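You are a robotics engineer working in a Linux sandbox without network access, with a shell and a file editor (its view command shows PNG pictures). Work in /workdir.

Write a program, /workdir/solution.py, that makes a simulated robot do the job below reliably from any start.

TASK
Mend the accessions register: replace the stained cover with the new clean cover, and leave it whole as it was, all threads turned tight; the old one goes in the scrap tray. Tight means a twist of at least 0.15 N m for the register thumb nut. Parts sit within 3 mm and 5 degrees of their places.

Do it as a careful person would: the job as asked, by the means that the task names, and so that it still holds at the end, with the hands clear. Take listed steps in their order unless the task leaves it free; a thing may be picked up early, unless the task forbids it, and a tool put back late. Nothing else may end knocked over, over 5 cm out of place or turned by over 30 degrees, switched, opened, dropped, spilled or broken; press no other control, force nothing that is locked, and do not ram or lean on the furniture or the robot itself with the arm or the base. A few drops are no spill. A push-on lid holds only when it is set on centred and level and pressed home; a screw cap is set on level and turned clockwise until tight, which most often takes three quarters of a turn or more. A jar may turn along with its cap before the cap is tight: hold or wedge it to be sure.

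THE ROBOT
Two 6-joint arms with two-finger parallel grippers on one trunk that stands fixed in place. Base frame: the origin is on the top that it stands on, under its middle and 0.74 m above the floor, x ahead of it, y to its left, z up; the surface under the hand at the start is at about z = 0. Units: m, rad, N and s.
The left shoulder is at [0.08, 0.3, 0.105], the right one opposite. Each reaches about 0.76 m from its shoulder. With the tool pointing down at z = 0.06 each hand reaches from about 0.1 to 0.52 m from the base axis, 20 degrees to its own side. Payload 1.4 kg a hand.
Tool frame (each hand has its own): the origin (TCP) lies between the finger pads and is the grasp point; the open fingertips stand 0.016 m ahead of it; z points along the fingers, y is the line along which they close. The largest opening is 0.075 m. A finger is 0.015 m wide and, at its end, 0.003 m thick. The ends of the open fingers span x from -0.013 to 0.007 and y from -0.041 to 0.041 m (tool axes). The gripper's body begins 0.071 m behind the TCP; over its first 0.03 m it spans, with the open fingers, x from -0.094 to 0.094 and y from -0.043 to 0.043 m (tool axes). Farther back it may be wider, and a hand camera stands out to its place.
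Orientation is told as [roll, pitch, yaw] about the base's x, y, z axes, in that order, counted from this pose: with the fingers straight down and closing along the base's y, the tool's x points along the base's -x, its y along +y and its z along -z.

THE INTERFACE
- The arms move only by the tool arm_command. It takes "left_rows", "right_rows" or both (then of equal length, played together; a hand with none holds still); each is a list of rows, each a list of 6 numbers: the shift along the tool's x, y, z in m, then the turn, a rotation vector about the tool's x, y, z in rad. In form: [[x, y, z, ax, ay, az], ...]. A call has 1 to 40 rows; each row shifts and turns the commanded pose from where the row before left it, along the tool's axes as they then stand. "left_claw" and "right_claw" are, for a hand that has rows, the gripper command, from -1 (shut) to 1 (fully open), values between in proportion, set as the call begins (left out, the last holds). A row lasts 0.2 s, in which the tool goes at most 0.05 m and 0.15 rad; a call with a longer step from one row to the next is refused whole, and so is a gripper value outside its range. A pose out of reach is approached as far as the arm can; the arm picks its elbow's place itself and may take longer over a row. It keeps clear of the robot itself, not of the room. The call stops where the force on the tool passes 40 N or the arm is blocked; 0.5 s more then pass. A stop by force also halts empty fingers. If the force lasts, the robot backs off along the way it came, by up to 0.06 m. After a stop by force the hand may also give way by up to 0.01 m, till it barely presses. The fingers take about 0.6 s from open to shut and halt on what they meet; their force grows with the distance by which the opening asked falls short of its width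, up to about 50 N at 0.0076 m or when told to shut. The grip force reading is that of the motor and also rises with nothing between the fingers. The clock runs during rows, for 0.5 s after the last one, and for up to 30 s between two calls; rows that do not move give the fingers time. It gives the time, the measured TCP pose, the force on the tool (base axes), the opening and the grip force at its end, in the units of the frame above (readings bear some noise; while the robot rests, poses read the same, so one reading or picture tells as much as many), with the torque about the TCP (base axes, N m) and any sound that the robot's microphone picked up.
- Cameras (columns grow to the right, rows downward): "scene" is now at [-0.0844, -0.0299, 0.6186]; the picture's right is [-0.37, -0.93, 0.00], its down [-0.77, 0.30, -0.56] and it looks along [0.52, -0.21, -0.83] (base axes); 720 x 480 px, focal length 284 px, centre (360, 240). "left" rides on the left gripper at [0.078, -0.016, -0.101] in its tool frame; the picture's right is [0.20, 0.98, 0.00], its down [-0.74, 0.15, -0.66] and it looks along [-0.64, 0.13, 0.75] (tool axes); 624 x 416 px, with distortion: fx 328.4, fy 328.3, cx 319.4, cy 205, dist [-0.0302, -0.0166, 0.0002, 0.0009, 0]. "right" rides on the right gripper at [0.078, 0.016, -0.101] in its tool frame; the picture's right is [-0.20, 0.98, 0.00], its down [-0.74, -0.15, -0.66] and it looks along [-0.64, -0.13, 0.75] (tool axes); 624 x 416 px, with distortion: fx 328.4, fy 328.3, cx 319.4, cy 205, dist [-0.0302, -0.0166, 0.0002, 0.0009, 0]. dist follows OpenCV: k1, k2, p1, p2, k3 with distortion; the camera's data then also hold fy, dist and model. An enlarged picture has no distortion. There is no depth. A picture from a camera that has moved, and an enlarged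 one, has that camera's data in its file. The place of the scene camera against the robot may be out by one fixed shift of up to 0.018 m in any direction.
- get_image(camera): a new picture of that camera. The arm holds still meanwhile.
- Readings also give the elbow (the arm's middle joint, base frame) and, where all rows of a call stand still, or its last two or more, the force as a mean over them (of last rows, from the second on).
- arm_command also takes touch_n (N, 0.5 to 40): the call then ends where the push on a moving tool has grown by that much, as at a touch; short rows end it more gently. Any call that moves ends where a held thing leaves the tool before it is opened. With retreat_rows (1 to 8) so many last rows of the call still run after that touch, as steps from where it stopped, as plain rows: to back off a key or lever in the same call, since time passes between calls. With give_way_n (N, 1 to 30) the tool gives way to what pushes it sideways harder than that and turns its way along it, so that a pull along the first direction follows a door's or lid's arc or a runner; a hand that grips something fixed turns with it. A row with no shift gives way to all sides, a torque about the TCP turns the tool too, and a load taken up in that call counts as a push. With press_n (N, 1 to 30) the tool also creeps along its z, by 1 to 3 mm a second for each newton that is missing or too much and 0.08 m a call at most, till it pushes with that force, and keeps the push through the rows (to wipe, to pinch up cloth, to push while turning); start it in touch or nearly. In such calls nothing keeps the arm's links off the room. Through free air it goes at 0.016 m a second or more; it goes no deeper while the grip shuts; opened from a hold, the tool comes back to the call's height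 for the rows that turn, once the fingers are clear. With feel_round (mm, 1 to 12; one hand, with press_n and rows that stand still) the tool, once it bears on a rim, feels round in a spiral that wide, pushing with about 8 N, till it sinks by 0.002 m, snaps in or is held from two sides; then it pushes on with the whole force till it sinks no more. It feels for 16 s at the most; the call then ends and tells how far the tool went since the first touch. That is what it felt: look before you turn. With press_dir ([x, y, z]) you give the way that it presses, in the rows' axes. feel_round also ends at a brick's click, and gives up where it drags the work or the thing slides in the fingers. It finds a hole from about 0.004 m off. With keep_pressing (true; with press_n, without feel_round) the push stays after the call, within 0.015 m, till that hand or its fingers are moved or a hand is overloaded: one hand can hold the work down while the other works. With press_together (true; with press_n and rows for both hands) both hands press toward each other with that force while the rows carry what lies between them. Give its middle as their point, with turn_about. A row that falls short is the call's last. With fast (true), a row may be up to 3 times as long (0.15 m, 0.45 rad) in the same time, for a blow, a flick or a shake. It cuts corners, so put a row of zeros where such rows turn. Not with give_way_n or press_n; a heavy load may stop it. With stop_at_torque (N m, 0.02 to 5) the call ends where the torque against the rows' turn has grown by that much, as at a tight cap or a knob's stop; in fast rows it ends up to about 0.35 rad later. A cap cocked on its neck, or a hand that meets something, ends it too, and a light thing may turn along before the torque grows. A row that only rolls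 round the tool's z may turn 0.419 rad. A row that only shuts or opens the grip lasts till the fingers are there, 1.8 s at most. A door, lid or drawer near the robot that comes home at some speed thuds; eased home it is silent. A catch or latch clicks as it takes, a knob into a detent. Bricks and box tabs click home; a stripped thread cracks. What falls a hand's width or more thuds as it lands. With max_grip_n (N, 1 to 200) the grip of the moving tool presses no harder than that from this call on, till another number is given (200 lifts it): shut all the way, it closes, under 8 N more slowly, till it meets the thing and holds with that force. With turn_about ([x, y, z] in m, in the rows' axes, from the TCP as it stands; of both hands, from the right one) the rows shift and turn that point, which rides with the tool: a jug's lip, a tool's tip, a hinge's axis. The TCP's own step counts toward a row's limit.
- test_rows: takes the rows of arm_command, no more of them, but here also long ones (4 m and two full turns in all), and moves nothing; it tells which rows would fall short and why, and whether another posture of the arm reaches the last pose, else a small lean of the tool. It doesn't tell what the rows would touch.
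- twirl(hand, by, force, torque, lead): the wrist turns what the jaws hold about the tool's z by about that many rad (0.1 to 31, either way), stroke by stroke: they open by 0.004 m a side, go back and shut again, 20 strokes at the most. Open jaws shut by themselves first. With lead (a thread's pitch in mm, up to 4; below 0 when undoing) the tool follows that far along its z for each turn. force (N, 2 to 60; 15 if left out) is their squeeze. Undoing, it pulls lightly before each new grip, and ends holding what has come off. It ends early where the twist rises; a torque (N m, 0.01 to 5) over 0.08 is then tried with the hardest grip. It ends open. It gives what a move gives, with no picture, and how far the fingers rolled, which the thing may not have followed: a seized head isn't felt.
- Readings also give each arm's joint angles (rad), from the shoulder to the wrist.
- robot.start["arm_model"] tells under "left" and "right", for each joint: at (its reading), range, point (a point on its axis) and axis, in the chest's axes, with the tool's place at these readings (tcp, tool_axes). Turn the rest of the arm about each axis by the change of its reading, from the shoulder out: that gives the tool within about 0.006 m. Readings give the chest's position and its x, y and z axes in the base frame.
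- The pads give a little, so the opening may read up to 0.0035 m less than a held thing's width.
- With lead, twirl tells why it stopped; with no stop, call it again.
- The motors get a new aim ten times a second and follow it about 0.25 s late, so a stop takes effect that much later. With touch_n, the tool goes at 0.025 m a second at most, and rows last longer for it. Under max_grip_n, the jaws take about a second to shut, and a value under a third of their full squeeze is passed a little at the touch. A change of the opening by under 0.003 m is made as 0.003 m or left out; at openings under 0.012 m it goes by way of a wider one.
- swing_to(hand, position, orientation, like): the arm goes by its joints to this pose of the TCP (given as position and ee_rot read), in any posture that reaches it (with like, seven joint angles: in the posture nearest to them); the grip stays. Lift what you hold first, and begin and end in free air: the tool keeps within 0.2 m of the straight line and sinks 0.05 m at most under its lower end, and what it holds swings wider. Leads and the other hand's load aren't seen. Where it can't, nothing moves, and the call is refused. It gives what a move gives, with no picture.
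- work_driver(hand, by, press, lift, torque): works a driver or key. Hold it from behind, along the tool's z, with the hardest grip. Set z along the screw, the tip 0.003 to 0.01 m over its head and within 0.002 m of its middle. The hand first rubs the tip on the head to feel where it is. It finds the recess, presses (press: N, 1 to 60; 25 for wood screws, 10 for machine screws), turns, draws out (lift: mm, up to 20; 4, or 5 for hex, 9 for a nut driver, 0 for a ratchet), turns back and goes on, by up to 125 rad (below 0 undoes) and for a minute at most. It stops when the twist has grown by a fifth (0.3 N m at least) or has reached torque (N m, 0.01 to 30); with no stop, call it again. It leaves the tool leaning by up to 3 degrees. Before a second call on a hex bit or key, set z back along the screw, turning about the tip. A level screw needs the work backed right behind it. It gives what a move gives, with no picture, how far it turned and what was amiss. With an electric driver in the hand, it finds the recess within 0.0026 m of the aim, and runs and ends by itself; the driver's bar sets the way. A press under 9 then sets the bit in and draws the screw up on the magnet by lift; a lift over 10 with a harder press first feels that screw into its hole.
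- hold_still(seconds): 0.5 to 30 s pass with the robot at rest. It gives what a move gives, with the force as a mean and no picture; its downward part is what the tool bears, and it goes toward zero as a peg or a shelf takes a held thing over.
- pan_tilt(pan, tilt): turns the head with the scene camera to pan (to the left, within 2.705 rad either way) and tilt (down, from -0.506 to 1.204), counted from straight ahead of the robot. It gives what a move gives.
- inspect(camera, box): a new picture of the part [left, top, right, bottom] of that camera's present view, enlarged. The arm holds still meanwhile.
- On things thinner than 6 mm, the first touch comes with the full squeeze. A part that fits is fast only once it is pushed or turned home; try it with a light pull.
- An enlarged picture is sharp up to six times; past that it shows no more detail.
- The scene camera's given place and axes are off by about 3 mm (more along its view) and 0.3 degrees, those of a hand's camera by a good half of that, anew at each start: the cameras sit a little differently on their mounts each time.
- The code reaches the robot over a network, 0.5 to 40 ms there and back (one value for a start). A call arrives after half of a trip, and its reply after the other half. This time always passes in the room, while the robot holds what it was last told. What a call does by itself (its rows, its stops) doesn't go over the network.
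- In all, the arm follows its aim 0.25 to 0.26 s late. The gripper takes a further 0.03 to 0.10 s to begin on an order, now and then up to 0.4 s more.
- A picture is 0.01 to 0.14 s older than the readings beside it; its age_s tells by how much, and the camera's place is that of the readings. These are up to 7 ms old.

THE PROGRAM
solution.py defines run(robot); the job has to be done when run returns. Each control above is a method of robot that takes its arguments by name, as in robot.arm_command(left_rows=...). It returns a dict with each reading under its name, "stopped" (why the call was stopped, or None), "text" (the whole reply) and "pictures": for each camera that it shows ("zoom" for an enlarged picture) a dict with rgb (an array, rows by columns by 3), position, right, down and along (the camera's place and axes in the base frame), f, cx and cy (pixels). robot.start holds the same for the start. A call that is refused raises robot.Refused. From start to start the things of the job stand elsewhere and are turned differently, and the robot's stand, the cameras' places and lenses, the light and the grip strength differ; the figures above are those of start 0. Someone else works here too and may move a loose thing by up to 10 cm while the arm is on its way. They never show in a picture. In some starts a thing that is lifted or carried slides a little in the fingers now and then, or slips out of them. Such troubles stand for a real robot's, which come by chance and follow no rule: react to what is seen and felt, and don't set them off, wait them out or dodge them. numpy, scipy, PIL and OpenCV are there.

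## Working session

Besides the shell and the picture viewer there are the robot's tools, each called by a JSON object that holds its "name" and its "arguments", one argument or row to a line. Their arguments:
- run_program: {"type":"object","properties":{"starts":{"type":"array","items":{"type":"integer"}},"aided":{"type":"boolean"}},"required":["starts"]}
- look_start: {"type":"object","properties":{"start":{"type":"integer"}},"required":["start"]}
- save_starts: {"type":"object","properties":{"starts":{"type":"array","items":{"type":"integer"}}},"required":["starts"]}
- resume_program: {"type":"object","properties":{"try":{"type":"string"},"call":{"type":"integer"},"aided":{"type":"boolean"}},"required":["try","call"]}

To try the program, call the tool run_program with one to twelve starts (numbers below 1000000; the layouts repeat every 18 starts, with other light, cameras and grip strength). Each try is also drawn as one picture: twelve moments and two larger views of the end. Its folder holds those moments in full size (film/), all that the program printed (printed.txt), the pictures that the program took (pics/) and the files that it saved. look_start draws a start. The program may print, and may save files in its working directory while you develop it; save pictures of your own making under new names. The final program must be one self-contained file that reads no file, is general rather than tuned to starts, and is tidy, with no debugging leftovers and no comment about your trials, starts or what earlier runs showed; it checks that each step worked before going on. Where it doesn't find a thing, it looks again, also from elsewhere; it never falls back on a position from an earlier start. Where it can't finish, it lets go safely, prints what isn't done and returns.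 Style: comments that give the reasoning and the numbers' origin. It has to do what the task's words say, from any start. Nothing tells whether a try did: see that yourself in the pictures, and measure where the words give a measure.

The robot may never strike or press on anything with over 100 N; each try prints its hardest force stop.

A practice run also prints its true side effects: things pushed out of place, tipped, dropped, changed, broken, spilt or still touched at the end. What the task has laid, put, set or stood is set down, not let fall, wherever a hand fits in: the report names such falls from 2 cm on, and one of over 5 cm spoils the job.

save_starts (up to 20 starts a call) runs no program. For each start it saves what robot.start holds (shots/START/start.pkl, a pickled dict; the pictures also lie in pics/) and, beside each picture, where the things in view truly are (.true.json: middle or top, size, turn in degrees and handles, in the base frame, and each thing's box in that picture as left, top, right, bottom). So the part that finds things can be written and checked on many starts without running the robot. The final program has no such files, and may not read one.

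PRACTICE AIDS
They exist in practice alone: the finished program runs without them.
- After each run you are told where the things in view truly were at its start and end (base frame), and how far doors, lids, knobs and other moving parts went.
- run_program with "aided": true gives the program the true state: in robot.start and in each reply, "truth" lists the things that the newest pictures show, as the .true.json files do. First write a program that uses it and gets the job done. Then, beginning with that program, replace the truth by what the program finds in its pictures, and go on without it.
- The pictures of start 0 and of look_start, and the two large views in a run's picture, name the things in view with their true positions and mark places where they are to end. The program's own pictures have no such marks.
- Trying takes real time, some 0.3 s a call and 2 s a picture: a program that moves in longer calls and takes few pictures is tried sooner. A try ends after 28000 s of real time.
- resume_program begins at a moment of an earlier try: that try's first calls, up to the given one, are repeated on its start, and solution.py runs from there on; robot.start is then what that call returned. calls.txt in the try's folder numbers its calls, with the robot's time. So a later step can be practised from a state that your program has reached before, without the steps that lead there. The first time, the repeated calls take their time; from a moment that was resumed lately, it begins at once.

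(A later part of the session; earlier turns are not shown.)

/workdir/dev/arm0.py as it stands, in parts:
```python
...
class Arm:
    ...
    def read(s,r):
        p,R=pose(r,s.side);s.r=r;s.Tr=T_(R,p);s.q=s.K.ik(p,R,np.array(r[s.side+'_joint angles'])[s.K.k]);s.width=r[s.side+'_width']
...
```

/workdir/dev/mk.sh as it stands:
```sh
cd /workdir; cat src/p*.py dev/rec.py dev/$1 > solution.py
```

```bash
cd /workdir && cat src/p5*.py
```

```text
# ------------------------------------------------------------------- looking round and moving

# Folded up within 0.24 m of its base. Any tighter, the wrist is so near the first axis that the arm drifts round it.
REST = np.array([0, -0.4, 1.55, 1.45, np.pi / 2, 0])
LIKENESS = 0.44          # a thing that is half hidden scores 0.5; nothing else in view scores over 0.42
ARM_GAP = 0.014          # the robot stops by itself when the arms' balls come this near
SPACE = 0.03             # kept round a moving arm, which strays by up to 0.015 m from its path


class Bench:
    """The robot at its table: what is known of the things, and how to get about among them."""

    def __init__(self, robot):
        self.robot = robot
        self.arms = [Arm(robot, side) for side in ('left', 'right')]
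        self.arms[0].other, self.arms[1].other = self.arms[::-1]
        self.room = Room()
        self.register = Thing('register', untouched_edges, COVER_SIZE)
        self.old = Thing('stained cover', cover_edges, COVER_SIZE)
        self.new = Thing('clean cover', cover_edges, COVER_SIZE)
        self.tray = Thing('scrap tray', None, TRAY_HALF)
        self.nuts = [Thing('thumb nut', nut_edges, (NUT_RADIUS, NUT_RADIUS)) for _ in POSTS]
        self.top = self.old                   # the cover that is on the posts, if any
        self.turns_out = [0.0, 0.0]           # how far each nut is from its seat; None when it is off
        self.head = View(robot.start['pictures']['scene'])
        self.eye_error = None                 # how much higher the scene camera is than it says

    # ---- the scene camera

    def scene(self, around=None, span=0.36):
        """A picture from the head, or an enlarged one of that span about a point."""
        if around is None:
            view = self.head = View(self.robot.get_image(camera='scene')['pictures']['scene'])
        else:
            point = place(inv(self.head.pose), around)
            box = self.head.box(point, int(span * self.head.focal[0] / point[2]))
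            view = View(self.robot.inspect(camera='scene', box=box)['pictures']['zoom'])
        view.pose[2, 3] += self.eye_error or 0
        for arm in self.arms:
            centres, radii = arm.body()
            view.hide_balls(centres[0], radii + 0.006)
            if arm.load:
                view.hide(place(inv(view.pose) @ arm.load_pose, arm.load.corners(0.005)))
        return view

    def fit_in_scene(self, edges, guess, tilt_doubt):
        """Fit an enlarged picture near a guess. Its distance is less sure than its direction, the more so if tilted."""
        sight = guess[:3, 3] - self.head.pose[:3, 3]
        sight *= (0.012 + 0.1 * tilt_doubt) / norm(sight)
        doubt = np.diag(np.array([0.008, 0.008, 0.008, tilt_doubt, tilt_doubt, 0.06]) ** 2)
        doubt[:3, :3] += np.outer(sight, sight)
        return fit_in_base(self.scene(guess[:3, 3]), edges, guess, doubt, tries=THOROUGH // 2)

    def spot_register(self):
        overhead = Overhead(self.head, PAGES_TOP + 0.004)
        guess, score = overhead.find_cover(self.top is self.old) if self.top else overhead.find_pages()
        if not self.top and np.cos(heading(guess) - heading(self.register.pose)) < 0:
            guess = guess @ level(0 * UP, np.pi)          # the bare pages look alike from both ends
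        fit = score > LIKENESS and self.fit_in_scene(self.register.edges, raised(guess, PAGES_TOP), 0.005)
        if not (fit and fit.convincing):
            return not self.top and self.spot_cover_on_pages()
        if self.eye_error is None:
            # The register's size in the picture tells its distance, and so the camera's true height.
            self.eye_error = PAGES_TOP - fit.pose[2, 3]
            self.head.pose[2, 3] += self.eye_error
        self.register.lies(level((*fit.pose[:2, 3], PAGES_TOP), heading(fit.pose)), 0.005)
        return True

    def spot_cover_on_pages(self):
        """A loose cover may hide the register. If it lies flat and square on it, it is on the posts."""
        for cover in (self.new, self.old):
            if self.spot_cover(cover) and cover.pose[2, 3] > 0.008 and self.register.distance(cover.pose[:3, 3]) < 0.06:
                if (abs(gap(self.register.pose, cover.pose)) < [0.008, 0.008, 0.004, 0.03, 0.03, 0.05]).all():
                    self.bind(cover)
                return True
        return False

    def cover_guesses(self, stained):
        """Poses with their score and the doubt of their tilt: flat on the table or the pages, or as after a slip."""
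        for height in (0, PAGES_TOP):
            guess, score = Overhead(self.head, height + 0.005).find_cover(stained)
            yield raised(guess, height), score, 0.03
        if self.room.table.any():
            yield *Overhead(self.head, PAGES_TOP).find_fallen_cover(stained, self.room.tall), 0.15

    def spot_cover(self, cover):
        """Up to 0.55 of the outline can match at a false height, so only a far better fit ends the search early."""
        fits = []
        for guess, score, tilt_doubt in self.cover_guesses(cover is self.old):
            fit = score > LIKENESS and self.fit_in_scene(cover_edges, guess, tilt_doubt)
            if fit and fit.convincing:
                fits.append(fit)
                if fit.share > 0.7:
                    break
        if fits:
            found = max(fits, key=lambda fit: fit.merit).pose
            if found[2, 3] < 0.003 and tilt_of(found) < 0.04:
                cover.lies(level((*found[:2, 3], 0), heading(found)), 0.005)
            else:
                cover.lies(found, 0.005, tilt=0.03)
        return bool(fits)

    def spot_tray(self):
        """In full view it scores over 0.8, and other things up to 0.52. True if it is in full view."""
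        overhead, before = Overhead(self.head, TRAY_RIM), self.tray.pose
        pattern = overhead.tray_pattern()
        found, score = overhead.match(pattern, np.pi)
        # A poor view can only show that it has been moved. What is hidden lets a false place gain up to 0.11.
        moved = (before is not None and norm(found[:2, 3] - before[:2, 3]) < 0.13
                 and score > max(0.4, overhead.agreement(pattern, before) + 0.14))
        if moved or score > 0.65:
            self.tray.lies(found, 0.004)
        return score > 0.65

    def nut_place(self, post):
        return self.nuts[post].pose[:3, 3] if self.turns_out[post] is None else place(self.register.pose, POSTS[post])

    def spot_nut(self, nut, view):
        """Check on a nut. If it is gone from its place, take the nearest one that isn't the other."""
        post = self.nuts.index(nut)
        feet = np.array([self.nut_place(post), self.nut_place(1 - post)])
        own, other = view.along_sight(feet + NUT_MIDDLE * UP, NUT_MIDDLE)
        overhead = Overhead(view, NUT_MIDDLE)
        if not overhead.seen[cells(own)]:
            return False
        found = np.insert(overhead.find_nuts(), 2, NUT_MIDDLE, axis=1)
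        # The scene camera's place is out by up to 0.016 m.
        found = found[(norm(found - other, axis=1) > 0.016) & (self.room.tall[cells(found)] == 0)]
        distances = norm(found - own, axis=1)
        if not (distances < 0.3).any():
            return False
        if distances.min() > 0.016 or self.turns_out[post] is None and not nut.witness:
            self.turns_out[post] = None
            nut.lies(level(self.resting_place(view, found[distances.argmin()]), 0), 0.005)
        return True

    def surfaces(self):
        """The tops of the things and of the table, highest first, each as a frame with half its length and width."""
        register = self.register.pose
        tops = [(raised(register @ pose(post * [1, 1, 0]), POST_TOP - POST_CONE - PAGES_TOP), 0.006, 0.006)
                for post in POSTS]
        for cover in (self.old, self.new):
            frame = register if cover is self.top else cover.pose
            tops += [(frame @ pose((BAR_X, 0, BAR_TOP)), BAR_HALF, HALF_WIDTH), (raised(frame, BOARD), *COVER_SIZE)]
        tops += [(register, *COVER_SIZE), (raised(self.tray.pose, TRAY_FLOOR), *TRAY_HALF), (pose(), 9, 9)]
        return sorted(tops, key=lambda top: -top[0][2, 3])

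    def resting_place(self, view, sighted):
        """The foot of a nut whose middle shows at that point: on the highest surface in the line of sight."""
        for frame, *size in self.surfaces():
            foot = view.along_sight(sighted, frame[2, 3] + NUT_MIDDLE) - NUT_MIDDLE * UP
            if outside(place(inv(frame), foot), *size) < 0:
                return foot

    def spot(self, thing):
        if thing in self.nuts:
            return self.spot_nut(thing, self.head)
        if thing is self.top:
            thing.lies(self.register.pose, 0.005)
            return True
        if thing is self.register:
            return self.spot_register()
        return self.spot_tray() if thing is self.tray else self.spot_cover(thing)

    def survey(self, things):
        """Find these things; for what is hidden, turn the head and the folded arms to either side. True if all show."""
        pan, tilt = self.robot.start['head pan, tilt']
        for side in (0, 1, -1):
            for arm in self.arms:
                self.rest(arm, 0.6 * side)
            self.robot.pan_tilt(pan=pan + 0.3 * side, tilt=tilt)
            self.scene()
            # Covers and nuts are sought in relation to the register, so they wait for it.
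            if self.register in things and not self.spot(self.register):
                continue
            things = [thing for thing in things if thing is not self.register and not self.spot(thing)]
            if not things:
                return True
        # A cover that has slipped may hide a nut or the tray. They are sought again when they are needed.
        for thing in things:
            if thing not in self.nuts and (thing is not self.tray or thing.pose is None):
                raise Trouble(f'the {thing.name} cannot be found')
        return False

    def bind(self, cover):
        """Note which cover is on the posts, or None."""
        self.top, self.register.edges = cover, register_edges if cover else page_edges

    # ---- routes

    def clearance(self, arm, angles, loads=None, other_angles=None):
        """For each posture, how much room the arm has, and its load at those poses."""
        centres, radii = arm.body(angles)
        others, other_radii = arm.other.body(other_angles)

        def between(points, balls, ball_radii):
            distances = cdist(points.reshape(-1, 3), balls) - ball_radii
            return distances.min(1).reshape(points.shape[:2])

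        def in_the_open(points):
            return np.minimum(self.room.clearance(points), between(points, others[0], other_radii + ARM_GAP))

        room = np.minimum((in_the_open(centres) - radii).min(1), arm.own_room(angles) + 0.005)
        if loads is not None:
            rim, own_base = place_in_each(loads, arm.load.rim), arm.base + np.outer((0.03, 0.09), UP)
            free = [in_the_open(rim), between(rim, own_base, 0.055), between(rim, POLE, POLE_RADIUS)]
            room = np.minimum(room, np.min(free, axis=(0, 2)))
        return room

    def cramped(self, arm, angles):
        """A cost for each posture with less room than is wanted; a prohibitive one where there is none."""
        room = self.clearance(arm, angles)
        return 25 * np.maximum(SPACE - room, 0) + 10 * (room < 0.005)

    def make_room(self, arm, goal):
        """Go straight to a pose or, if the arm would be cramped there, to a roomier one beside it."""
        shifts = np.vstack([0 * UP, ring(0 * UP, 0.03), ring(0 * UP, 0.06)])
        goals = [pose(shift) @ goal for shift in shifts]
        angles, reached = arm.solve_leaning(goals, 0.3)
        costs = self.cramped(arm, angles) + 5 * norm(shifts, axis=1) + 100 * ~reached
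        arm.line(goals[costs.argmin()], step=0.01, lean=0.3)

    @staticmethod
    def routes(arm, start, end):
        """Ways between two postures: the plain one first, then bent ones, or with the roll early or late."""
        travel = abs(end - start) / [0.09, 0.08, 0.09, 0.12, 0.12, 0.14]      # rad in a row
        share = eased(int(1.5 * travel.max()) + 4)[:, None]
        bump = np.sin(np.pi * share) ** 0.6
        middle = (start + end) / 2
        tool = arm.tool_at(middle)[0]
        outward = spin(bearing(tool[:3, 3] - arm.base) * UP)[:, 0]
        for out, up in ((0, 0), (0, 0.04), (-0.06, 0.02), (0.05, 0), (-0.12, 0.04)):
            via, reached = arm.solve_leaning([pose(out * outward + up * UP) @ tool], 0.6)
            if out == up == 0:
                via, reached = middle, True
            for timing in (share, 1 - (1 - share) ** 2, share ** 2) if reached else ():
                path = start + share * (end - start) + bump * (via - middle)
                path[:, WRIST_ROLL] = (start + timing * (end - start))[:, WRIST_ROLL]
                yield path

    @staticmethod
    def roomiest(options):
        """Of pairs of a path and the room along it, the first that is nowhere tighter than it must be."""
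        best, most = None, -np.inf
        for path, room in options:
            if room.min() > min(SPACE, room[0] - 0.004, room[-1] - 0.004):
                return path
            if room.min() > most:
                best, most = path, room.min()
        if most < -0.015:
            raise Trouble('the way is blocked')
        return best

    def swing(self, arm, end):
        """Take an empty hand to a posture, above the low things and clear of the tall ones."""
        def options():
            for path in self.routes(arm, arm.angles, end):
                above = arm.tool_at(path)[:, 2, 3] - FINGERTIP - POST_TOP
                yield path, np.minimum(self.clearance(arm, path), above)

        try:
            if not arm.follow(self.roomiest(options())):
                raise Trouble(f'the {arm.side} arm was stopped on its way')
        except Trouble:
            self.make_room(arm, arm.tool)     # at one of its own limits, the robot only takes moves that lead away
            raise

    def travel(self, arm, goal):
        angles, reached = arm.solve_leaning([goal], 0.7)
        if not reached[0]:
            raise Trouble(f'the {arm.side} hand cannot reach')
        self.swing(arm, angles[0])

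    def rise(self, arm):
        """Straight up, till the fingertips are well over the nuts."""
        missing = POST_TOP + FINGERTIP + 0.025 - arm.tool[2, 3]
        if missing < 0.005:
            return
        try:
            arm.line(raised(arm.tool, missing), step=0.015, lean=0.5)
        except Trouble:
            # At full reach or at a joint's stop there is no straight way, but the shoulder can always lift.
            turn = (np.arange(6) == SHOULDER) * missing / norm((arm.tool[:3, 3] - arm.base)[:2])
            arm.follow(arm.angles - eased(6)[:, None] * turn)

    def rest(self, arm, turn=0.0):
        goal = REST + [turn * np.sign(arm.chain.axes[0, 2]), 0, 0, 0, 0, 0]
        if abs(arm.angles - goal).max() > 0.1:
            self.rise(arm)
            self.swing(arm, goal)

    # ---- taking hold

    def view_of(self, arm, thing, frame):
        """A picture from the hand. A nut is small, so it takes an enlarged one."""
        view = arm.picture(frame[:3, 3] + NUT_HEIGHT * UP if thing in self.nuts else None)
        if arm.load and arm.load is not thing:
            view.hide(place(arm.held, arm.load.corners(0.001)))
        return view

    def look(self, arm, thing, tries=1):
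        """Measure a thing; if it isn't just where it was, seek it 0.01 m or so round about."""
        view = self.view_of(arm, thing, thing.pose)
        if not arm.measure(thing, view, tries):
            thing.lies(thing.pose, 0.007, tilt=thing.doubt[3])
            if not arm.measure(thing, view, THOROUGH):
                raise Trouble(f'the {thing.name} is not where it was')

    def approach(self, arm, thing, grip, opening):
        """Bring the open hand to a grip that is given in the thing's frame, measuring on the way."""
        self.rise(arm)
        arm.jaws(opening)
        self.travel(arm, raised(thing.pose @ grip, max(0.05, 0.085 - (thing.pose @ grip)[2, 3])))
        self.look(arm, thing, tries=THOROUGH)
        arm.line(raised(thing.pose @ grip, 0.018), lean=0.4)
        self.look(arm, thing, tries=3)
        arm.settle(thing.pose @ grip)
        if norm(gap(arm.tool, thing.pose @ grip)[:3]) > 0.008:
            raise Trouble(f'the {arm.side} hand cannot get down to the {thing.name}')

    def take(self, arm, thing, width, force):
        """Shut the jaws on a thing, and note how it sits in them while its height is still known."""
        arm.jaws(0, force)
        # The pads give by up to 0.0035 m.
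        if not width - 0.0045 < arm.width < width + 0.003:
            raise Trouble(f'the jaws missed the {thing.name}')
        thing.lies(thing.pose, 0.002, tilt=0 if thing in self.nuts else 0.01)
        self.look(arm, thing, tries=8)
        arm.load, arm.held = thing, inv(arm.camera()) @ thing.pose

    def check_load(self, arm):
        """Make sure that the load is still there, and measure it anew: it may have slid."""
        thing, down = arm.load, arm.camera()[2, :3]
        view = self.view_of(arm, thing, arm.load_pose)
        doubts = [np.diag(np.repeat([0.003 if thing in self.nuts else 0.006, 0.05], 3) ** 2)]
        if thing in self.nuts:
            # A nut's size tells its distance only roughly, so it is first taken to have slid straight down.
            doubts.insert(0, block_diag(0.003 ** 2 * np.outer(down, down) + 0.0002 ** 2 * np.eye(3), 1e-5 * np.eye(3)))
        fits = [Fit(view, thing.edges, arm.held, doubt, tries=10) for doubt in doubts]
        fit = fits[0] if fits[0].convincing and 1.25 * fits[0].matched > fits[-1].matched else fits[-1]
        if not fit.convincing or arm.width < 0.018:
            raise Trouble(f'the {thing.name} has slipped')
        arm.held = fit.pose

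    def carrying_height(self, load, poses):
        """Only just clear of what is beneath, so that a load that slips comes to no harm.

        The arm sways by 5 mm, and a cover's free end by twice as much.
        """
        posts = (place(self.register.pose, POSTS)[:, :2] - poses[:, None, :2, 3]) @ poses[:, :2, :2]
        rims = place_in_each(poses, load.rim)
        beside = np.minimum(self.register.distance(rims), self.tray.distance(rims)).min(1)
        beneath = np.maximum(np.interp(outside(posts, *load.half_size).min(1), (0.035, 0.09), (POST_TOP, NUT_HEIGHT)),
                             np.interp(beside, (0.02, 0.06), (TRAY_RIM, NUT_HEIGHT)))
        return beneath + (0.014 if load in self.nuts else 0.023)

    def lifted(self, arm):
        """The tool's pose with its load level, straight above where it is, at the carrying height."""
        here = arm.load_pose
        return level((*here[:2, 3], self.carrying_height(arm.load, here[None])[0]), heading(here)) @ arm.grip

    def lift(self, arm):
        goal = self.lifted(arm)
        arm.line(goal, step=0.005, lean=0.3)
        arm.settle(goal, within=0.008)

    def carry(self, arm, goal):
        self.move_load(arm, goal)
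        self.check_load(arm)

    def move_load(self, arm, goal):
        """Take the load, level and low, to above a pose."""
        lean = 0.3 if arm.load in self.nuts else 0.08

        def above(poses):
            heights = self.carrying_height(arm.load, poses)
            return np.array([level((*frame[:2, 3], z), heading(frame)) for frame, z in zip(poses, heights)])

        def options():
            for path in self.routes(arm, arm.angles, end[0]):
                poses = above(arm.tool_at(path) @ inv(arm.grip))
                path, reached = arm.solve_leaning(poses @ arm.grip, lean)
                if reached.mean() > 0.9 and reached[-1]:
                    yield path[reached], self.clearance(arm, path[reached], poses[reached])

        end, reached = arm.solve_leaning(above(goal[None]) @ arm.grip, lean)
        if not reached[0]:
            raise Trouble(f'the {arm.side} hand cannot reach')
        if not arm.follow(self.roomiest(options())):
            raise Trouble(f'the {arm.load.name} has slipped or was stopped on its way')

    def put_down(self, arm, goal, opening):
        """Lower the load to a pose, and 3 mm on so that it surely rests; let go only if it lies flat there."""
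        arm.line(raised(goal, 0.004) @ arm.grip, step=0.01, touching=True)
        arm.line(raised(goal, -0.003) @ arm.grip, step=0.004, touching=True)
        self.check_load(arm)
        # At full reach the arm's errors alone seem to lift a cover's corner by up to 0.01 m.
        thing = arm.load
        rise = place(arm.load_pose, thing.rim)[:, 2].max() - goal[2, 3]
        if rise > (0.008 if thing in self.nuts else 0.014):
            raise Trouble(f'something is under the {thing.name}')
        self.let_go(arm, opening)
        thing.lies(level((*thing.pose[:2, 3], goal[2, 3]), heading(thing.pose)), 0.003)

    def let_go(self, arm, opening):
        """A hand that still pushed would drop onto the table as it opens."""
        thing, arm.load = arm.load, None
        thing.lies(arm.load_pose, 0.002, tilt=0.02)
        arm.relax()
        arm.jaws(opening)
        self.rise(arm)
```

```bash
cd /workdir && bash dev/mk.sh e15.py && cat dev/g.sh dev/tr.sh && python -c "import ast;ast.parse(open('solution.py').read())"
```

```text
for d in /workdir/runs/$1; do echo == $d; grep -E "PRINT|STOP|EXAM|RESULT|NOTE|DROPPED${2:+|$2}" $d/trace.txt | cut -c1-150; done
awk -v a=$2 -v b=$3 '{n=substr($1,2)+0} n>=a&&n<=b' /workdir/runs/$1/trace.txt | cut -c1-${4:-165} | sed 's/  */ /g'
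```

{"name": "run_program", "arguments": {
  "starts": [50,3,52,212,46,59],
  "aided": true
}}

```text
start 50: the program ran to its end; ended at 1186 s after 554 calls; force stops 0; side effects: none; picture: runs/051_start50/film.png
truly, at the start (base frame, m): accessions register middle [0.294, 0.078, 0.023], turned -82.0 degrees; clean cover middle [0.27, 0.35, 0.007], turned 85.0 degrees; register thumb nut middle [0.24, 0.162, 0.042], turned -82.0 degrees; register thumb nut middle [0.323, 0.173, 0.042], turned -82.0 degrees; stained cover middle [0.294, 0.078, 0.029], turned -82.0 degrees; scrap tray top [0.29, -0.23, 0.004], turned -90.0 degrees; scrap tray middle [0.29, -0.23, 0.012], turned -90.0 degrees; register leaflet middle [0.554, 0.155, 0.133], turned -88.0 degrees
truly, at the end (base frame, m): accessions register middle [0.296, 0.077, 0.023], turned -85.0 degrees; clean cover middle [0.294, 0.077, 0.029], turned -86.0 degrees; register thumb nut middle [0.246, 0.164, 0.042], turned 108.0 degrees; register thumb nut middle [0.33, 0.172, 0.042], turned 54.0 degrees; stained cover middle [0.289, -0.238, 0.011], turned -90.0 degrees; scrap tray top [0.29, -0.23, 0.004], turned -90.0 degrees; scrap tray middle [0.29, -0.23, 0.012], turned -90.0 degrees; register leaflet middle [0.554, 0.155, 0.133], turned -88.0 degrees
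Trouble: the thumb nut has slipped or was stopped on its way
Trouble: the stained cover has slipped or was stopped on its way
Trouble: the clean cover has slipped or was stopped on its way

start 3: the program ran to its end; ended at 1356 s after 620 calls; force stops 0; side effects: none; picture: runs/051_start3/film.png
truly, at the start (base frame, m): accessions register middle [0.353, 0.006, 0.023], turned -73.0 degrees; clean cover middle [0.283, 0.262, 0.007], turned 1.0 degrees; register thumb nut middle [0.287, 0.081, 0.042], turned -73.0 degrees; register thumb nut middle [0.367, 0.105, 0.042], turned -73.0 degrees; stained cover middle [0.353, 0.006, 0.029], turned -73.0 degrees; scrap tray top [0.34, -0.28, 0.004], turned -90.0 degrees; scrap tray middle [0.34, -0.28, 0.012], turned -90.0 degrees; register leaflet middle [0.587, 0.104, 0.133], turned -86.0 degrees
truly, at the end (base frame, m): accessions register middle [0.357, 0.006, 0.023], turned -76.0 degrees; clean cover middle [0.357, 0.005, 0.029], turned -76.0 degrees; register thumb nut middle [0.294, 0.084, 0.042], turned -154.0 degrees; register thumb nut middle [0.376, 0.104, 0.042], turned -90.0 degrees; stained cover middle [0.337, -0.287, 0.011], turned -90.0 degrees; scrap tray top [0.34, -0.28, 0.004], turned -90.0 degrees; scrap tray middle [0.34, -0.28, 0.012], turned -90.0 degrees; register leaflet middle [0.587, 0.104, 0.133], turned -86.0 degrees
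Trouble: the thumb nut has slipped
Trouble: the stained cover has slipped or was stopped on its way
Trouble: the thumb nut is not where it was
Trouble: the thumb nut has slipped or was stopped on its way

start 52: the program ran to its end; ended at 1442 s after 653 calls; force stops 0; side effects: none; picture: runs/051_start52/film.png
truly, at the start (base frame, m): accessions register middle [0.367, 0.05, 0.023], turned -113.0 degrees; clean cover middle [0.301, 0.319, 0.007], turned -41.0 degrees; register thumb nut middle [0.364, 0.15, 0.042], turned -113.0 degrees; register thumb nut middle [0.442, 0.117, 0.042], turned -113.0 degrees; stained cover middle [0.367, 0.05, 0.029], turned -113.0 degrees; scrap tray top [0.34, -0.28, 0.004], turned -90.0 degrees; scrap tray middle [0.34, -0.28, 0.012], turned -90.0 degrees; register leaflet middle [0.604, 0.173, 0.133], turned -89.0 degrees
truly, at the end (base frame, m): accessions register middle [0.369, 0.051, 0.023], turned -114.0 degrees; clean cover middle [0.368, 0.052, 0.029], turned -115.0 degrees; register thumb nut middle [0.368, 0.151, 0.042], turned 161.0 degrees; register thumb nut middle [0.445, 0.117, 0.042], turned 109.0 degrees; stained cover middle [0.336, -0.271, 0.011], turned 90.0 degrees; scrap tray top [0.34, -0.28, 0.004], turned -90.0 degrees; scrap tray middle [0.34, -0.28, 0.012], turned -90.0 degrees; register leaflet middle [0.604, 0.173, 0.133], turned -89.0 degrees
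Trouble: the thumb nut has slipped or was stopped on its way
Trouble: the stained cover has slipped or was stopped on its way
Trouble: the stained cover has slipped or was stopped on its way
Trouble: the clean cover has slipped or was stopped on its way

start 212: the program ran to its end; ended at 1160 s after 539 calls; force stops 0; side effects: none; picture: runs/051_start212/film.png
truly, at the start (base frame, m): accessions register middle [0.294, 0.078, 0.023], turned -82.0 degrees; clean cover middle [0.27, 0.35, 0.007], turned 85.0 degrees; register thumb nut middle [0.24, 0.162, 0.042], turned -82.0 degrees; register thumb nut middle [0.323, 0.173, 0.042], turned -82.0 degrees; stained cover middle [0.294, 0.078, 0.029], turned -82.0 degrees; scrap tray top [0.29, -0.23, 0.004], turned -90.0 degrees; scrap tray middle [0.29, -0.23, 0.012], turned -90.0 degrees; register leaflet middle [0.554, 0.155, 0.133], turned -88.0 degrees
truly, at the end (base frame, m): accessions register middle [0.292, 0.075, 0.023], turned -83.0 degrees; clean cover middle [0.291, 0.075, 0.029], turned -84.0 degrees; register thumb nut middle [0.24, 0.16, 0.042], turned 67.0 degrees; register thumb nut middle [0.323, 0.17, 0.042], turned -105.0 degrees; stained cover middle [0.29, -0.24, 0.011], turned -91.0 degrees; scrap tray top [0.29, -0.23, 0.004], turned -90.0 degrees; scrap tray middle [0.29, -0.23, 0.012], turned -90.0 degrees; register leaflet middle [0.554, 0.155, 0.133], turned -88.0 degrees
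Trouble: the clean cover has slipped or was stopped on its way
Trouble: the clean cover has slipped or was stopped on its way

start 46: the program ran to its end; ended at 1092 s after 507 calls; force stops 0; side effects: none; picture: runs/051_start46/film.png
truly, at the start (base frame, m): accessions register middle [0.326, 0.023, 0.023], turned -67.0 degrees; clean cover middle [0.264, 0.304, 0.007], turned -5.0 degrees; register thumb nut middle [0.252, 0.09, 0.042], turned -67.0 degrees; register thumb nut middle [0.329, 0.123, 0.042], turned -67.0 degrees; stained cover middle [0.326, 0.023, 0.029], turned -67.0 degrees; scrap tray top [0.34, -0.28, 0.004], turned -90.0 degrees; scrap tray middle [0.34, -0.28, 0.012], turned -90.0 degrees; register leaflet middle [0.567, -0.005, 0.133], turned -92.0 degrees
truly, at the end (base frame, m): accessions register middle [0.329, 0.023, 0.023], turned -68.0 degrees; clean cover middle [0.33, 0.023, 0.029], turned -68.0 degrees; register thumb nut middle [0.256, 0.092, 0.042], turned 31.0 degrees; register thumb nut middle [0.334, 0.123, 0.042], turned -164.0 degrees; stained cover middle [0.337, -0.285, 0.011], turned -91.0 degrees; scrap tray top [0.34, -0.28, 0.004], turned -90.0 degrees; scrap tray middle [0.34, -0.28, 0.012], turned -90.0 degrees
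Trouble: the thumb nut has slipped or was stopped on its way
Trouble: the clean cover has slipped or was stopped on its way

start 59: the program ran to its end; ended at 1186 s after 551 calls; force stops 0; side effects: none; picture: runs/051_start59/film.png
truly, at the start (base frame, m): accessions register middle [0.258, -0.068, 0.023], turned -82.0 degrees; clean cover middle [0.234, 0.172, 0.007], turned 0.0 degrees; register thumb nut middle [0.203, 0.016, 0.042], turned -82.0 degrees; register thumb nut middle [0.286, 0.028, 0.042], turned -82.0 degrees; stained cover middle [0.258, -0.068, 0.029], turned -82.0 degrees; scrap tray top [0.34, -0.38, 0.004], turned -90.0 degrees; scrap tray middle [0.34, -0.38, 0.012], turned -90.0 degrees; register leaflet middle [0.517, -0.01, 0.133], turned -91.0 degrees
truly, at the end (base frame, m): accessions register middle [0.256, -0.069, 0.023], turned -82.0 degrees; clean cover middle [0.254, -0.069, 0.029], turned -83.0 degrees; register thumb nut middle [0.202, 0.016, 0.042], turned -76.0 degrees; register thumb nut middle [0.285, 0.027, 0.042], turned 6.0 degrees; stained cover middle [0.337, -0.381, 0.011], turned -89.0 degrees; scrap tray top [0.34, -0.38, 0.004], turned -90.0 degrees; scrap tray middle [0.34, -0.38, 0.012], turned -90.0 degrees; register leaflet middle [0.517, -0.01, 0.133], turned -91.0 degrees
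Trouble: the thumb nut has slipped or was stopped on its way
Trouble: the stained cover has slipped or was stopped on its way
Trouble: the clean cover has slipped or was stopped on its way
```

```bash
cd /workdir && for s in 50 3 52; do bash dev/g.sh 051_start$s; done; cat dev/e16.py; echo ------; cat dev/e17.py; echo -----; cat dev/replay.py; echo ----; cat dev/rec.py; ls runs/047_start212; tail -30 runs/047_start212/calls.txt | cut -c1-160; cat runs/047_start212/printed.txt
```

```text
== /workdir/runs/051_start50
[129 319] DROPPED thumb nut 6 17
[129 319] PRINT Trouble: the thumb nut has slipped or was stopped on its way
[131 324] STOP stopped in row 20 (left hand): the force on the tool changed by as much as was asked; the commanded pose now l
[162 377] DROPPED stained cover 14 28
[162 377] PRINT Trouble: the stained cover has slipped or was stopped on its way
[221 477] DROPPED clean cover 16 22
[221 477] PRINT Trouble: the clean cover has slipped or was stopped on its way
[273 583] EXAM from [326. 201.   8.] to [324.9 203.3   7.8] tilt 177 true [([160, 114, 7], 0), ([312, 205, 7], 180)]
[297 649] EXAM from [313. 248.   8.] to [307.7 249.3  10.4] tilt 90 true [([160, 114, 7], 0), ([296, 251, 13], 90)]
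[321 711] EXAM from [326. 238.   8.] to [323.1 237.8   7.9] tilt 2 true [([160, 114, 7], 0), ([311, 241, 7], 0)]
== /workdir/runs/051_start3
[72 177] PRINT Trouble: the thumb nut has slipped
[185 424] DROPPED stained cover 9 22
[185 424] PRINT Trouble: the stained cover has slipped or was stopped on its way
[189 430] DROPPED stained cover 4 7
[190 434] STOP stopped in row 17 (right hand): the force on the tool changed by as much as was asked; the commanded pose now 
[358 790] PRINT Trouble: the thumb nut is not where it was
[375 826] EXAM from [163.  24.   8.] to [161.3  23.7  10.8] tilt 1 true [([158, 28, 7], 0), ([372, 103, 42], 0)]
[396 883] DROPPED thumb nut 9 11
[396 883] PRINT Trouble: the thumb nut has slipped or was stopped on its way
[398 888] STOP stopped in row 20 (left hand): the force on the tool changed by as much as was asked; the commanded pose now l
[418 926] EXAM from [250. 130.   8.] to [249.5 131.5   8. ] tilt 178 true [([258, 90, 68], 1), ([372, 103, 42], 0)]
[442 988] EXAM from [176. 118.   8.] to [176.2 117.5   9.8] tilt 91 true [([170, 118, 13], 90), ([372, 103, 42], 0)]
[467 1054] EXAM from [193.  96.   8.] to [193.1  95.5   8.7] tilt 1 true [([189, 98, 7], 0), ([372, 103, 42], 0)]
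== /workdir/runs/051_start52
[71 179] DROPPED thumb nut 2 11
[71 179] PRINT Trouble: the thumb nut has slipped or was stopped on its way
[73 183] STOP stopped in row 18 (left hand): the force on the tool changed by as much as was asked; the commanded pose now l
[101 242] EXAM from [346. 150.  44.] to [351.6 148.3  45.2] tilt 24 true [([354, 150, 45], 24), ([443, 117, 42], 0)]
[126 301] EXAM from [277. 164.   8.] to [279.5 164.    6.8] tilt 1 true [([282, 167, 7], 0), ([443, 117, 42], 0)]
[242 572] DROPPED stained cover 7 23
[242 572] PRINT Trouble: the stained cover has slipped or was stopped on its way
[245 576] STOP stopped in row 4 (right hand): the force on the tool changed by as much as was asked; the commanded pose now l
[272 624] DROPPED stained cover 12 18
[272 624] PRINT Trouble: the stained cover has slipped or was stopped on its way
[277 635] STOP stopped in row 5 (right hand): the force on the tool changed by as much as was asked; the commanded pose now l
[362 824] DROPPED clean cover 2 5
[362 824] PRINT Trouble: the clean cover has slipped or was stopped on its way
[364 829] STOP stopped in row 19 (left hand): the force on the tool changed by as much as was asked; the commanded pose now l
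def offset():
    T=RB.get_image(camera='scene')['truth'];g=lambda n:[np.array(t['centre'])*1e3 for t in T if t['name']==n and 'centre' in t]
    y=lambda n:[t['yaw'] for t in T if t['name']==n][0]
    r=g('accessions register')[0];c=g('stained cover')[0];a=np.radians(y('accessions register'))
    return np.r_[(c-r)@spin(a*UP),y('stained cover')-y('accessions register')]
def go():
    j=Job(RB);j.find_things()
    for p in j.posts_near_first():
        j.reach_nut(p)
        for k in range(2):
            j.wind_back(p,0);j.grip_nut(30);j.register.edges=register_edges;j.stroke(p,1,fast=True)
        j.leave_nut()
    j.release();j.rest(j.holder);a=j.worker
    grips=np.array([g for g,_ in bar_grips()]);g=grips[j.grip_costs(a,j.register.pose[None])[0].argmin()]
    j.approach(a,j.register,g,OPENING);a.jaws(0,50);P=a.tool@inv(g)
    for name,piv,step,n in [('out+',-.25,.0117,22),('out-',-.25,-.0117,36),('o2+',-.18,.0137,30)]:
        O=[]
        for k in range(n):
            P=P@pose((piv,0,0))@level(0*UP,step*(2 if k<5 else .6))@pose((-piv,0,0));a.line(P@g,touching=True)
            if k>4: O.append(offset())
        O=np.array(O);print(name,O[4:].mean(0).round(2),O[:,1].round(1))
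    a.relax();a.jaws(OPENING);j.rise(a)
------
def go():
    r=RB.start;print(r['text'][:700]);q=np.array(r['left_joint angles']);print([k for k in r])
    R=Rotation.from_euler('xyz',r['left_ee_rot']).as_matrix()@FINGERS_DOWN
    for d in [(0,0,.03),(.03,0,0),(0,.03,0),(.02,.02,0),(.02,.02,.01),(0,-.03,0),(-.03,0,0)]:
        t=RB.test_rows(left_rows=[np.r_[np.array(d)@R,0,0,0].tolist()])['text'];print(d,t[:170].replace('\n',' '))
-----
# replays a run's log through that run's own solution.py, collecting every fit
import pickle,sys,os,re,numpy as np
def replay(run,upto=10**9):
    src=open(f'/workdir/runs/{run}/solution.py').read().split('# ======== development only')[0];G={};exec(src,G)
    L=pickle.load(open(f'/workdir/runs/{run}/log.pkl','rb'));fits=[]
    class End(Exception): pass
    class Rb:
        start=L['start'];i=0;Refused=type('Refused',(Exception,),{})
        def __getattr__(s,name):
            def f(**kw):
                while s.i<len(L['log']) and L['log'][s.i]['name']=='hold_still' and name!='hold_still': s.i+=1
                if s.i>=len(L['log']) or s.i>upto: raise End
                e=L['log'][s.i];s.i+=1;assert e['name']==name,(s.i,e['name'],name);return e['r']
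            return f
    rb=Rb();_f=G['Fit'].__init__
    def f2(s,view,model,guess,doubt,tries=1):
        _f(s,view,model,guess,doubt,tries)
        if model.__name__!='<lambda>':
            fr=sys._getframe();names=[]
            while fr and len(names)<6: names.append(fr.f_code.co_name);fr=fr.f_back
            fits.append(dict(run=run,n=rb.i,by='<'.join(names[1:5]),view={**vars(view),'image':view.image.astype('u1'),'hidden':view.hidden.copy()},model=model.__name__,guess=guess,doubt=doubt,tries=tries,pose=s.pose,twist=s.twist,matched=s.matched,share=s.share,ok=s.convincing))
    G['Fit'].__init__=f2
    try: G['run'](rb)
    except End: pass
    except AssertionError as e: print('diverged',run,e)
    return fits
if __name__=='__main__':
    for run in sys.argv[1:]:
        f=replay(run);pickle.dump(f,open(f'/workdir/tmp/fits_{run}.pkl','wb'));print(run,len(f),f[-1]['n'])
----

# ======== development only
import pickle, os, time, traceback, sys
np.set_printoptions(precision=3,suppress=True,linewidth=200)
class Rec:
    def __init__(s,robot): s.robot=robot; s.log=[]; s.start=robot.start; s.note={}; s.Refused=robot.Refused; s.last=robot.start; s.n=0; s.t=robot.start['time']
    def __getattr__(s,name):
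        def f(**kw):
            r=getattr(s.robot,name)(**kw);s.n+=1
            s.log.append(dict(name=name,kw=kw,r=r,note=dict(s.note),n=s.n))
            if 'time' in r: s.last=r;s.t=r['time']
            if r.get('stopped'): say('STOP',r['stopped'][:110])
            for k in r:
                if 'reach' in k or 'sound' in k or 'hear' in k or 'leant' in k: say('NOTE',k[:30],str(r[k])[:110])
            return r
        return f
    def save(s): pickle.dump(dict(start=s.start,log=s.log),open('log.pkl','wb'))
RB=None;OUT=None
def say(*a):
    OUT.write(f'[{RB.n} {RB.t:.0f}] '+' '.join(f'{x:.3f}' if isinstance(x,float) else str(x) for x in a)+'\n');OUT.flush()
def truth(name,r=None): return [level([*t['centre'][:2],t['foot_top_z'][0]],np.radians(t['yaw'])) for t in (r or RB.last).get('truth',[]) if t['name']==name and 'centre' in t]
def draw(view,frame,model,name=None):
    im=view.image.astype('u1');E=model(inv(frame)[:3,3]);found,across,seen,sharp=find_edges(view,frame,E,3);u=view.pixels(place(frame,E[:,:3]))
    good=sharp&(abs(((u-found)*across).sum(1))<1.5)
    for p,s,g in zip(u,seen,good):
        if s: cv2.circle(im,(int(round(p[0])),int(round(p[1]))),1,(0,255,0) if g else (0,128,255),-1)
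    if name: cv2.imwrite(name,im[...,::-1])
    return im
_fit=Fit.__init__
def _fit2(s,view,model,guess,doubt,tries=1):
    _fit(s,view,model,guess,doubt,tries)
    say('fit',model.__name__,'OK' if s.convincing else 'FAIL',s.matched,round(s.share,2),(s.twist[:3]*1e3).round(1),np.degrees(s.twist[3:]).round(1))
    draw(view,s.pose,model,f'f{RB.n:03d}.jpg')
Fit.__init__=_fit2
def _trace(cls,names):
    for name in names:
        if not hasattr(cls,name): continue
        def mk(name,f):
            def g(s,*a,**k):
                say('>',name,*[getattr(x,'side',None) or getattr(x,'name',None) or (x if np.isscalar(x) else '') for x in a]);return f(s,*a,**k)
            return g
        setattr(cls,name,mk(name,getattr(cls,name)))
_trace(Job,'survey hold release reach_nut unscrew park_nut take put_down pick_cover carry draw_near approach start_afresh start_nut tighten screw_down set_down pick_nut slide_down examine turn_over stand_up move_load'.split())
_follow=Arm.follow
def _follow2(s,path,touching=False,**o):
    r=_follow(s,path,touching,**o);d=gap(s.tool_at(path[-1])[0],s.tool)
    say('  mv',s.side[0],len(path),'F' if o.get('fast') else '','T' if touching else '','tcp',(s.tool[:3,3]*1e3).round(1),'miss',(d[:3]*1e3).round(1),((s.angles-path[-1])*1e3).round(0).astype(int),'w',round(s.width*1e3,1),'F',s.reading('wrist_force'),'Mz',s.reading('moment')[2]);return r
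Arm.follow=_follow2
CK='/workdir/tmp/ck';os.makedirs(CK,exist_ok=True)
def _key(r): return '%.1f_%.4f_%.4f_%.4f'%(r['time'],r['left_position'][0],r['left_position'][1],r['right_position'][1])
class _P(pickle.Pickler):
    def persistent_id(s,o):
        if o is RB: return ('rb',)
        if o is RB.Refused or o is Trouble: return ('g','Trouble')
        if isinstance(o,type(say)) and o.__name__.endswith('_edges'): return ('g',o.__name__)
        if isinstance(o,type) and globals().get(o.__name__) is o and o.__name__ in ('Job','Arm','Chain','Room','Thing','View','Nut'): return ('g',o.__name__)
class _U(pickle.Unpickler):
    def persistent_load(s,p): return RB if p[0]=='rb' else globals()[p[1]]
def checkpoint(job,label):
    r=RB.hold_still(seconds=.5);say('CHECKPOINT',label,'call',RB.n)
    _P(open(f'{CK}/{_key(r)}.pkl','wb')).dump((job,label,RB.n,{k:v for k,v in RB.start.items() if k!='pictures'}))
def restore():
    if RB.start['time']==0: return Job(RB),None
    job,label,RB.n,RB.start=_U(open(CK+'/'+min(os.listdir(CK),key=lambda f:norm((np.array(f[:-4].split('_'),float)-np.array(_key(RB.start).split('_'),float))*[.01,1,1,1])),'rb')).load();job.arms[0].other,job.arms[1].other=job.arms[::-1];return job,label
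def stages(steps):
    job,label=restore();names=[n for n,_ in steps]
    for n,f in steps[0 if label is None else names.index(label)+1:]:
        say('=====',n);f(job);checkpoint(job,n)
    return job
def run(robot):
    global RB,OUT
    RB=Rec(robot);OUT=open('trace.txt','w')
    try: go()
    except Exception: t='\n'.join(l[:150] for l in traceback.format_exc().split('\n') if l.strip(' ~^') and ' in g' not in l and 'say(' not in l);say(t[-900:]);print(t[-500:])
    finally: RB.save()
import builtins
def print(*a): say('PRINT',*a);builtins.print(*a)
_ta=Arm.take_aim
def _ta2(s,goal,point):
    n=RB.n;b=s.dip_steps(goal,point);r=_ta(s,goal,point);say('  aim',RB.n-n,(b[3:]*1e3).round(1),'->',(s.dip_steps(goal,point)[3:]*1e3).round(1));return r
Arm.take_aim=_ta2
_ms=Arm.measure
def _ms2(s,thing,view,tries=1):
    r=_ms(s,thing,view,tries)
    if s.load and thing.name=='register': say('  load in register',(place(inv(thing.pose)@s.load_pose,POSTS.mean(0)*[1,1,0] if s.load.half_size[0]>.05 else 0*UP)*1e3).round(1),'tilt',round(np.degrees(tilt_of(s.load_pose)),1))
    return r
Arm.measure=_ms2
def tell():
    T=RB.last.get('truth',[]);say('TRUTH',[(t['name'][-7:],t['centre'],t['yaw'],t['tilt']) for t in T if 'centre' in t and 'leaf' not in t['name']])
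def whole(extra=()):
    def step(name):
        def f(j):
            if not j.attempt(getattr(j,name)): j.free_hands();raise Exception('gave up '+name)
        return name,f
    return stages([step(n) for n in 'find_things draw_near_new_cover take_nuts_off scrap_old_cover fit_new_cover put_nuts_on tighten_in_turn check_all'.split()]+list(extra))
_tg=Job.tighten
def _tg2(s,post):
    a=s.turns_out[post];_tg(s,post);say('  TIGHTENED',post,float(a),'->',float(s.turns_out[post]),float(s.twist))
Job.tighten=_tg2
_co=Job.comes_off
def _co2(s):
    r=_co(s);say('  comes_off',r);return r
Job.comes_off=_co2
calls.txt
film
film.png
pics
printed.txt
solution.py
365 810.2 s arm_command
366 811.2 s hold_still
367 812.0 s arm_command
368 813.0 s hold_still
369 813.8 s arm_command
370 814.8 s hold_still
371 815.5 s arm_command
372 816.5 s hold_still
373 817.3 s arm_command
374 818.3 s hold_still
375 819.1 s arm_command
376 820.1 s hold_still
377 820.8 s arm_command
378 821.9 s hold_still
379 822.6 s arm_command
380 823.6 s hold_still
381 824.4 s arm_command
382 825.4 s hold_still
383 826.1 s arm_command
384 827.2 s hold_still
385 827.9 s arm_command
386 828.9 s hold_still
387 829.7 s arm_command
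388 830.7 s hold_still
389 831.5 s arm_command
390 832.5 s hold_still
391 833.2 s arm_command
392 834.2 s hold_still
393 835.0 s arm_command
394 836.0 s hold_still
Trouble: the thumb nut is not where it was
Trouble: the thumb nut has slipped or was stopped on its way
Trouble: the left arm was stopped on its way
Trouble: the left arm was stopped on its way
Trouble: the left arm was stopped on its way
Trouble: the left arm was stopped on its way
Trouble: the left arm was stopped on its way
Trouble: the left arm was stopped on its way
Not done: screwing the thumb nuts on; tightening them in turn; the last check.
```

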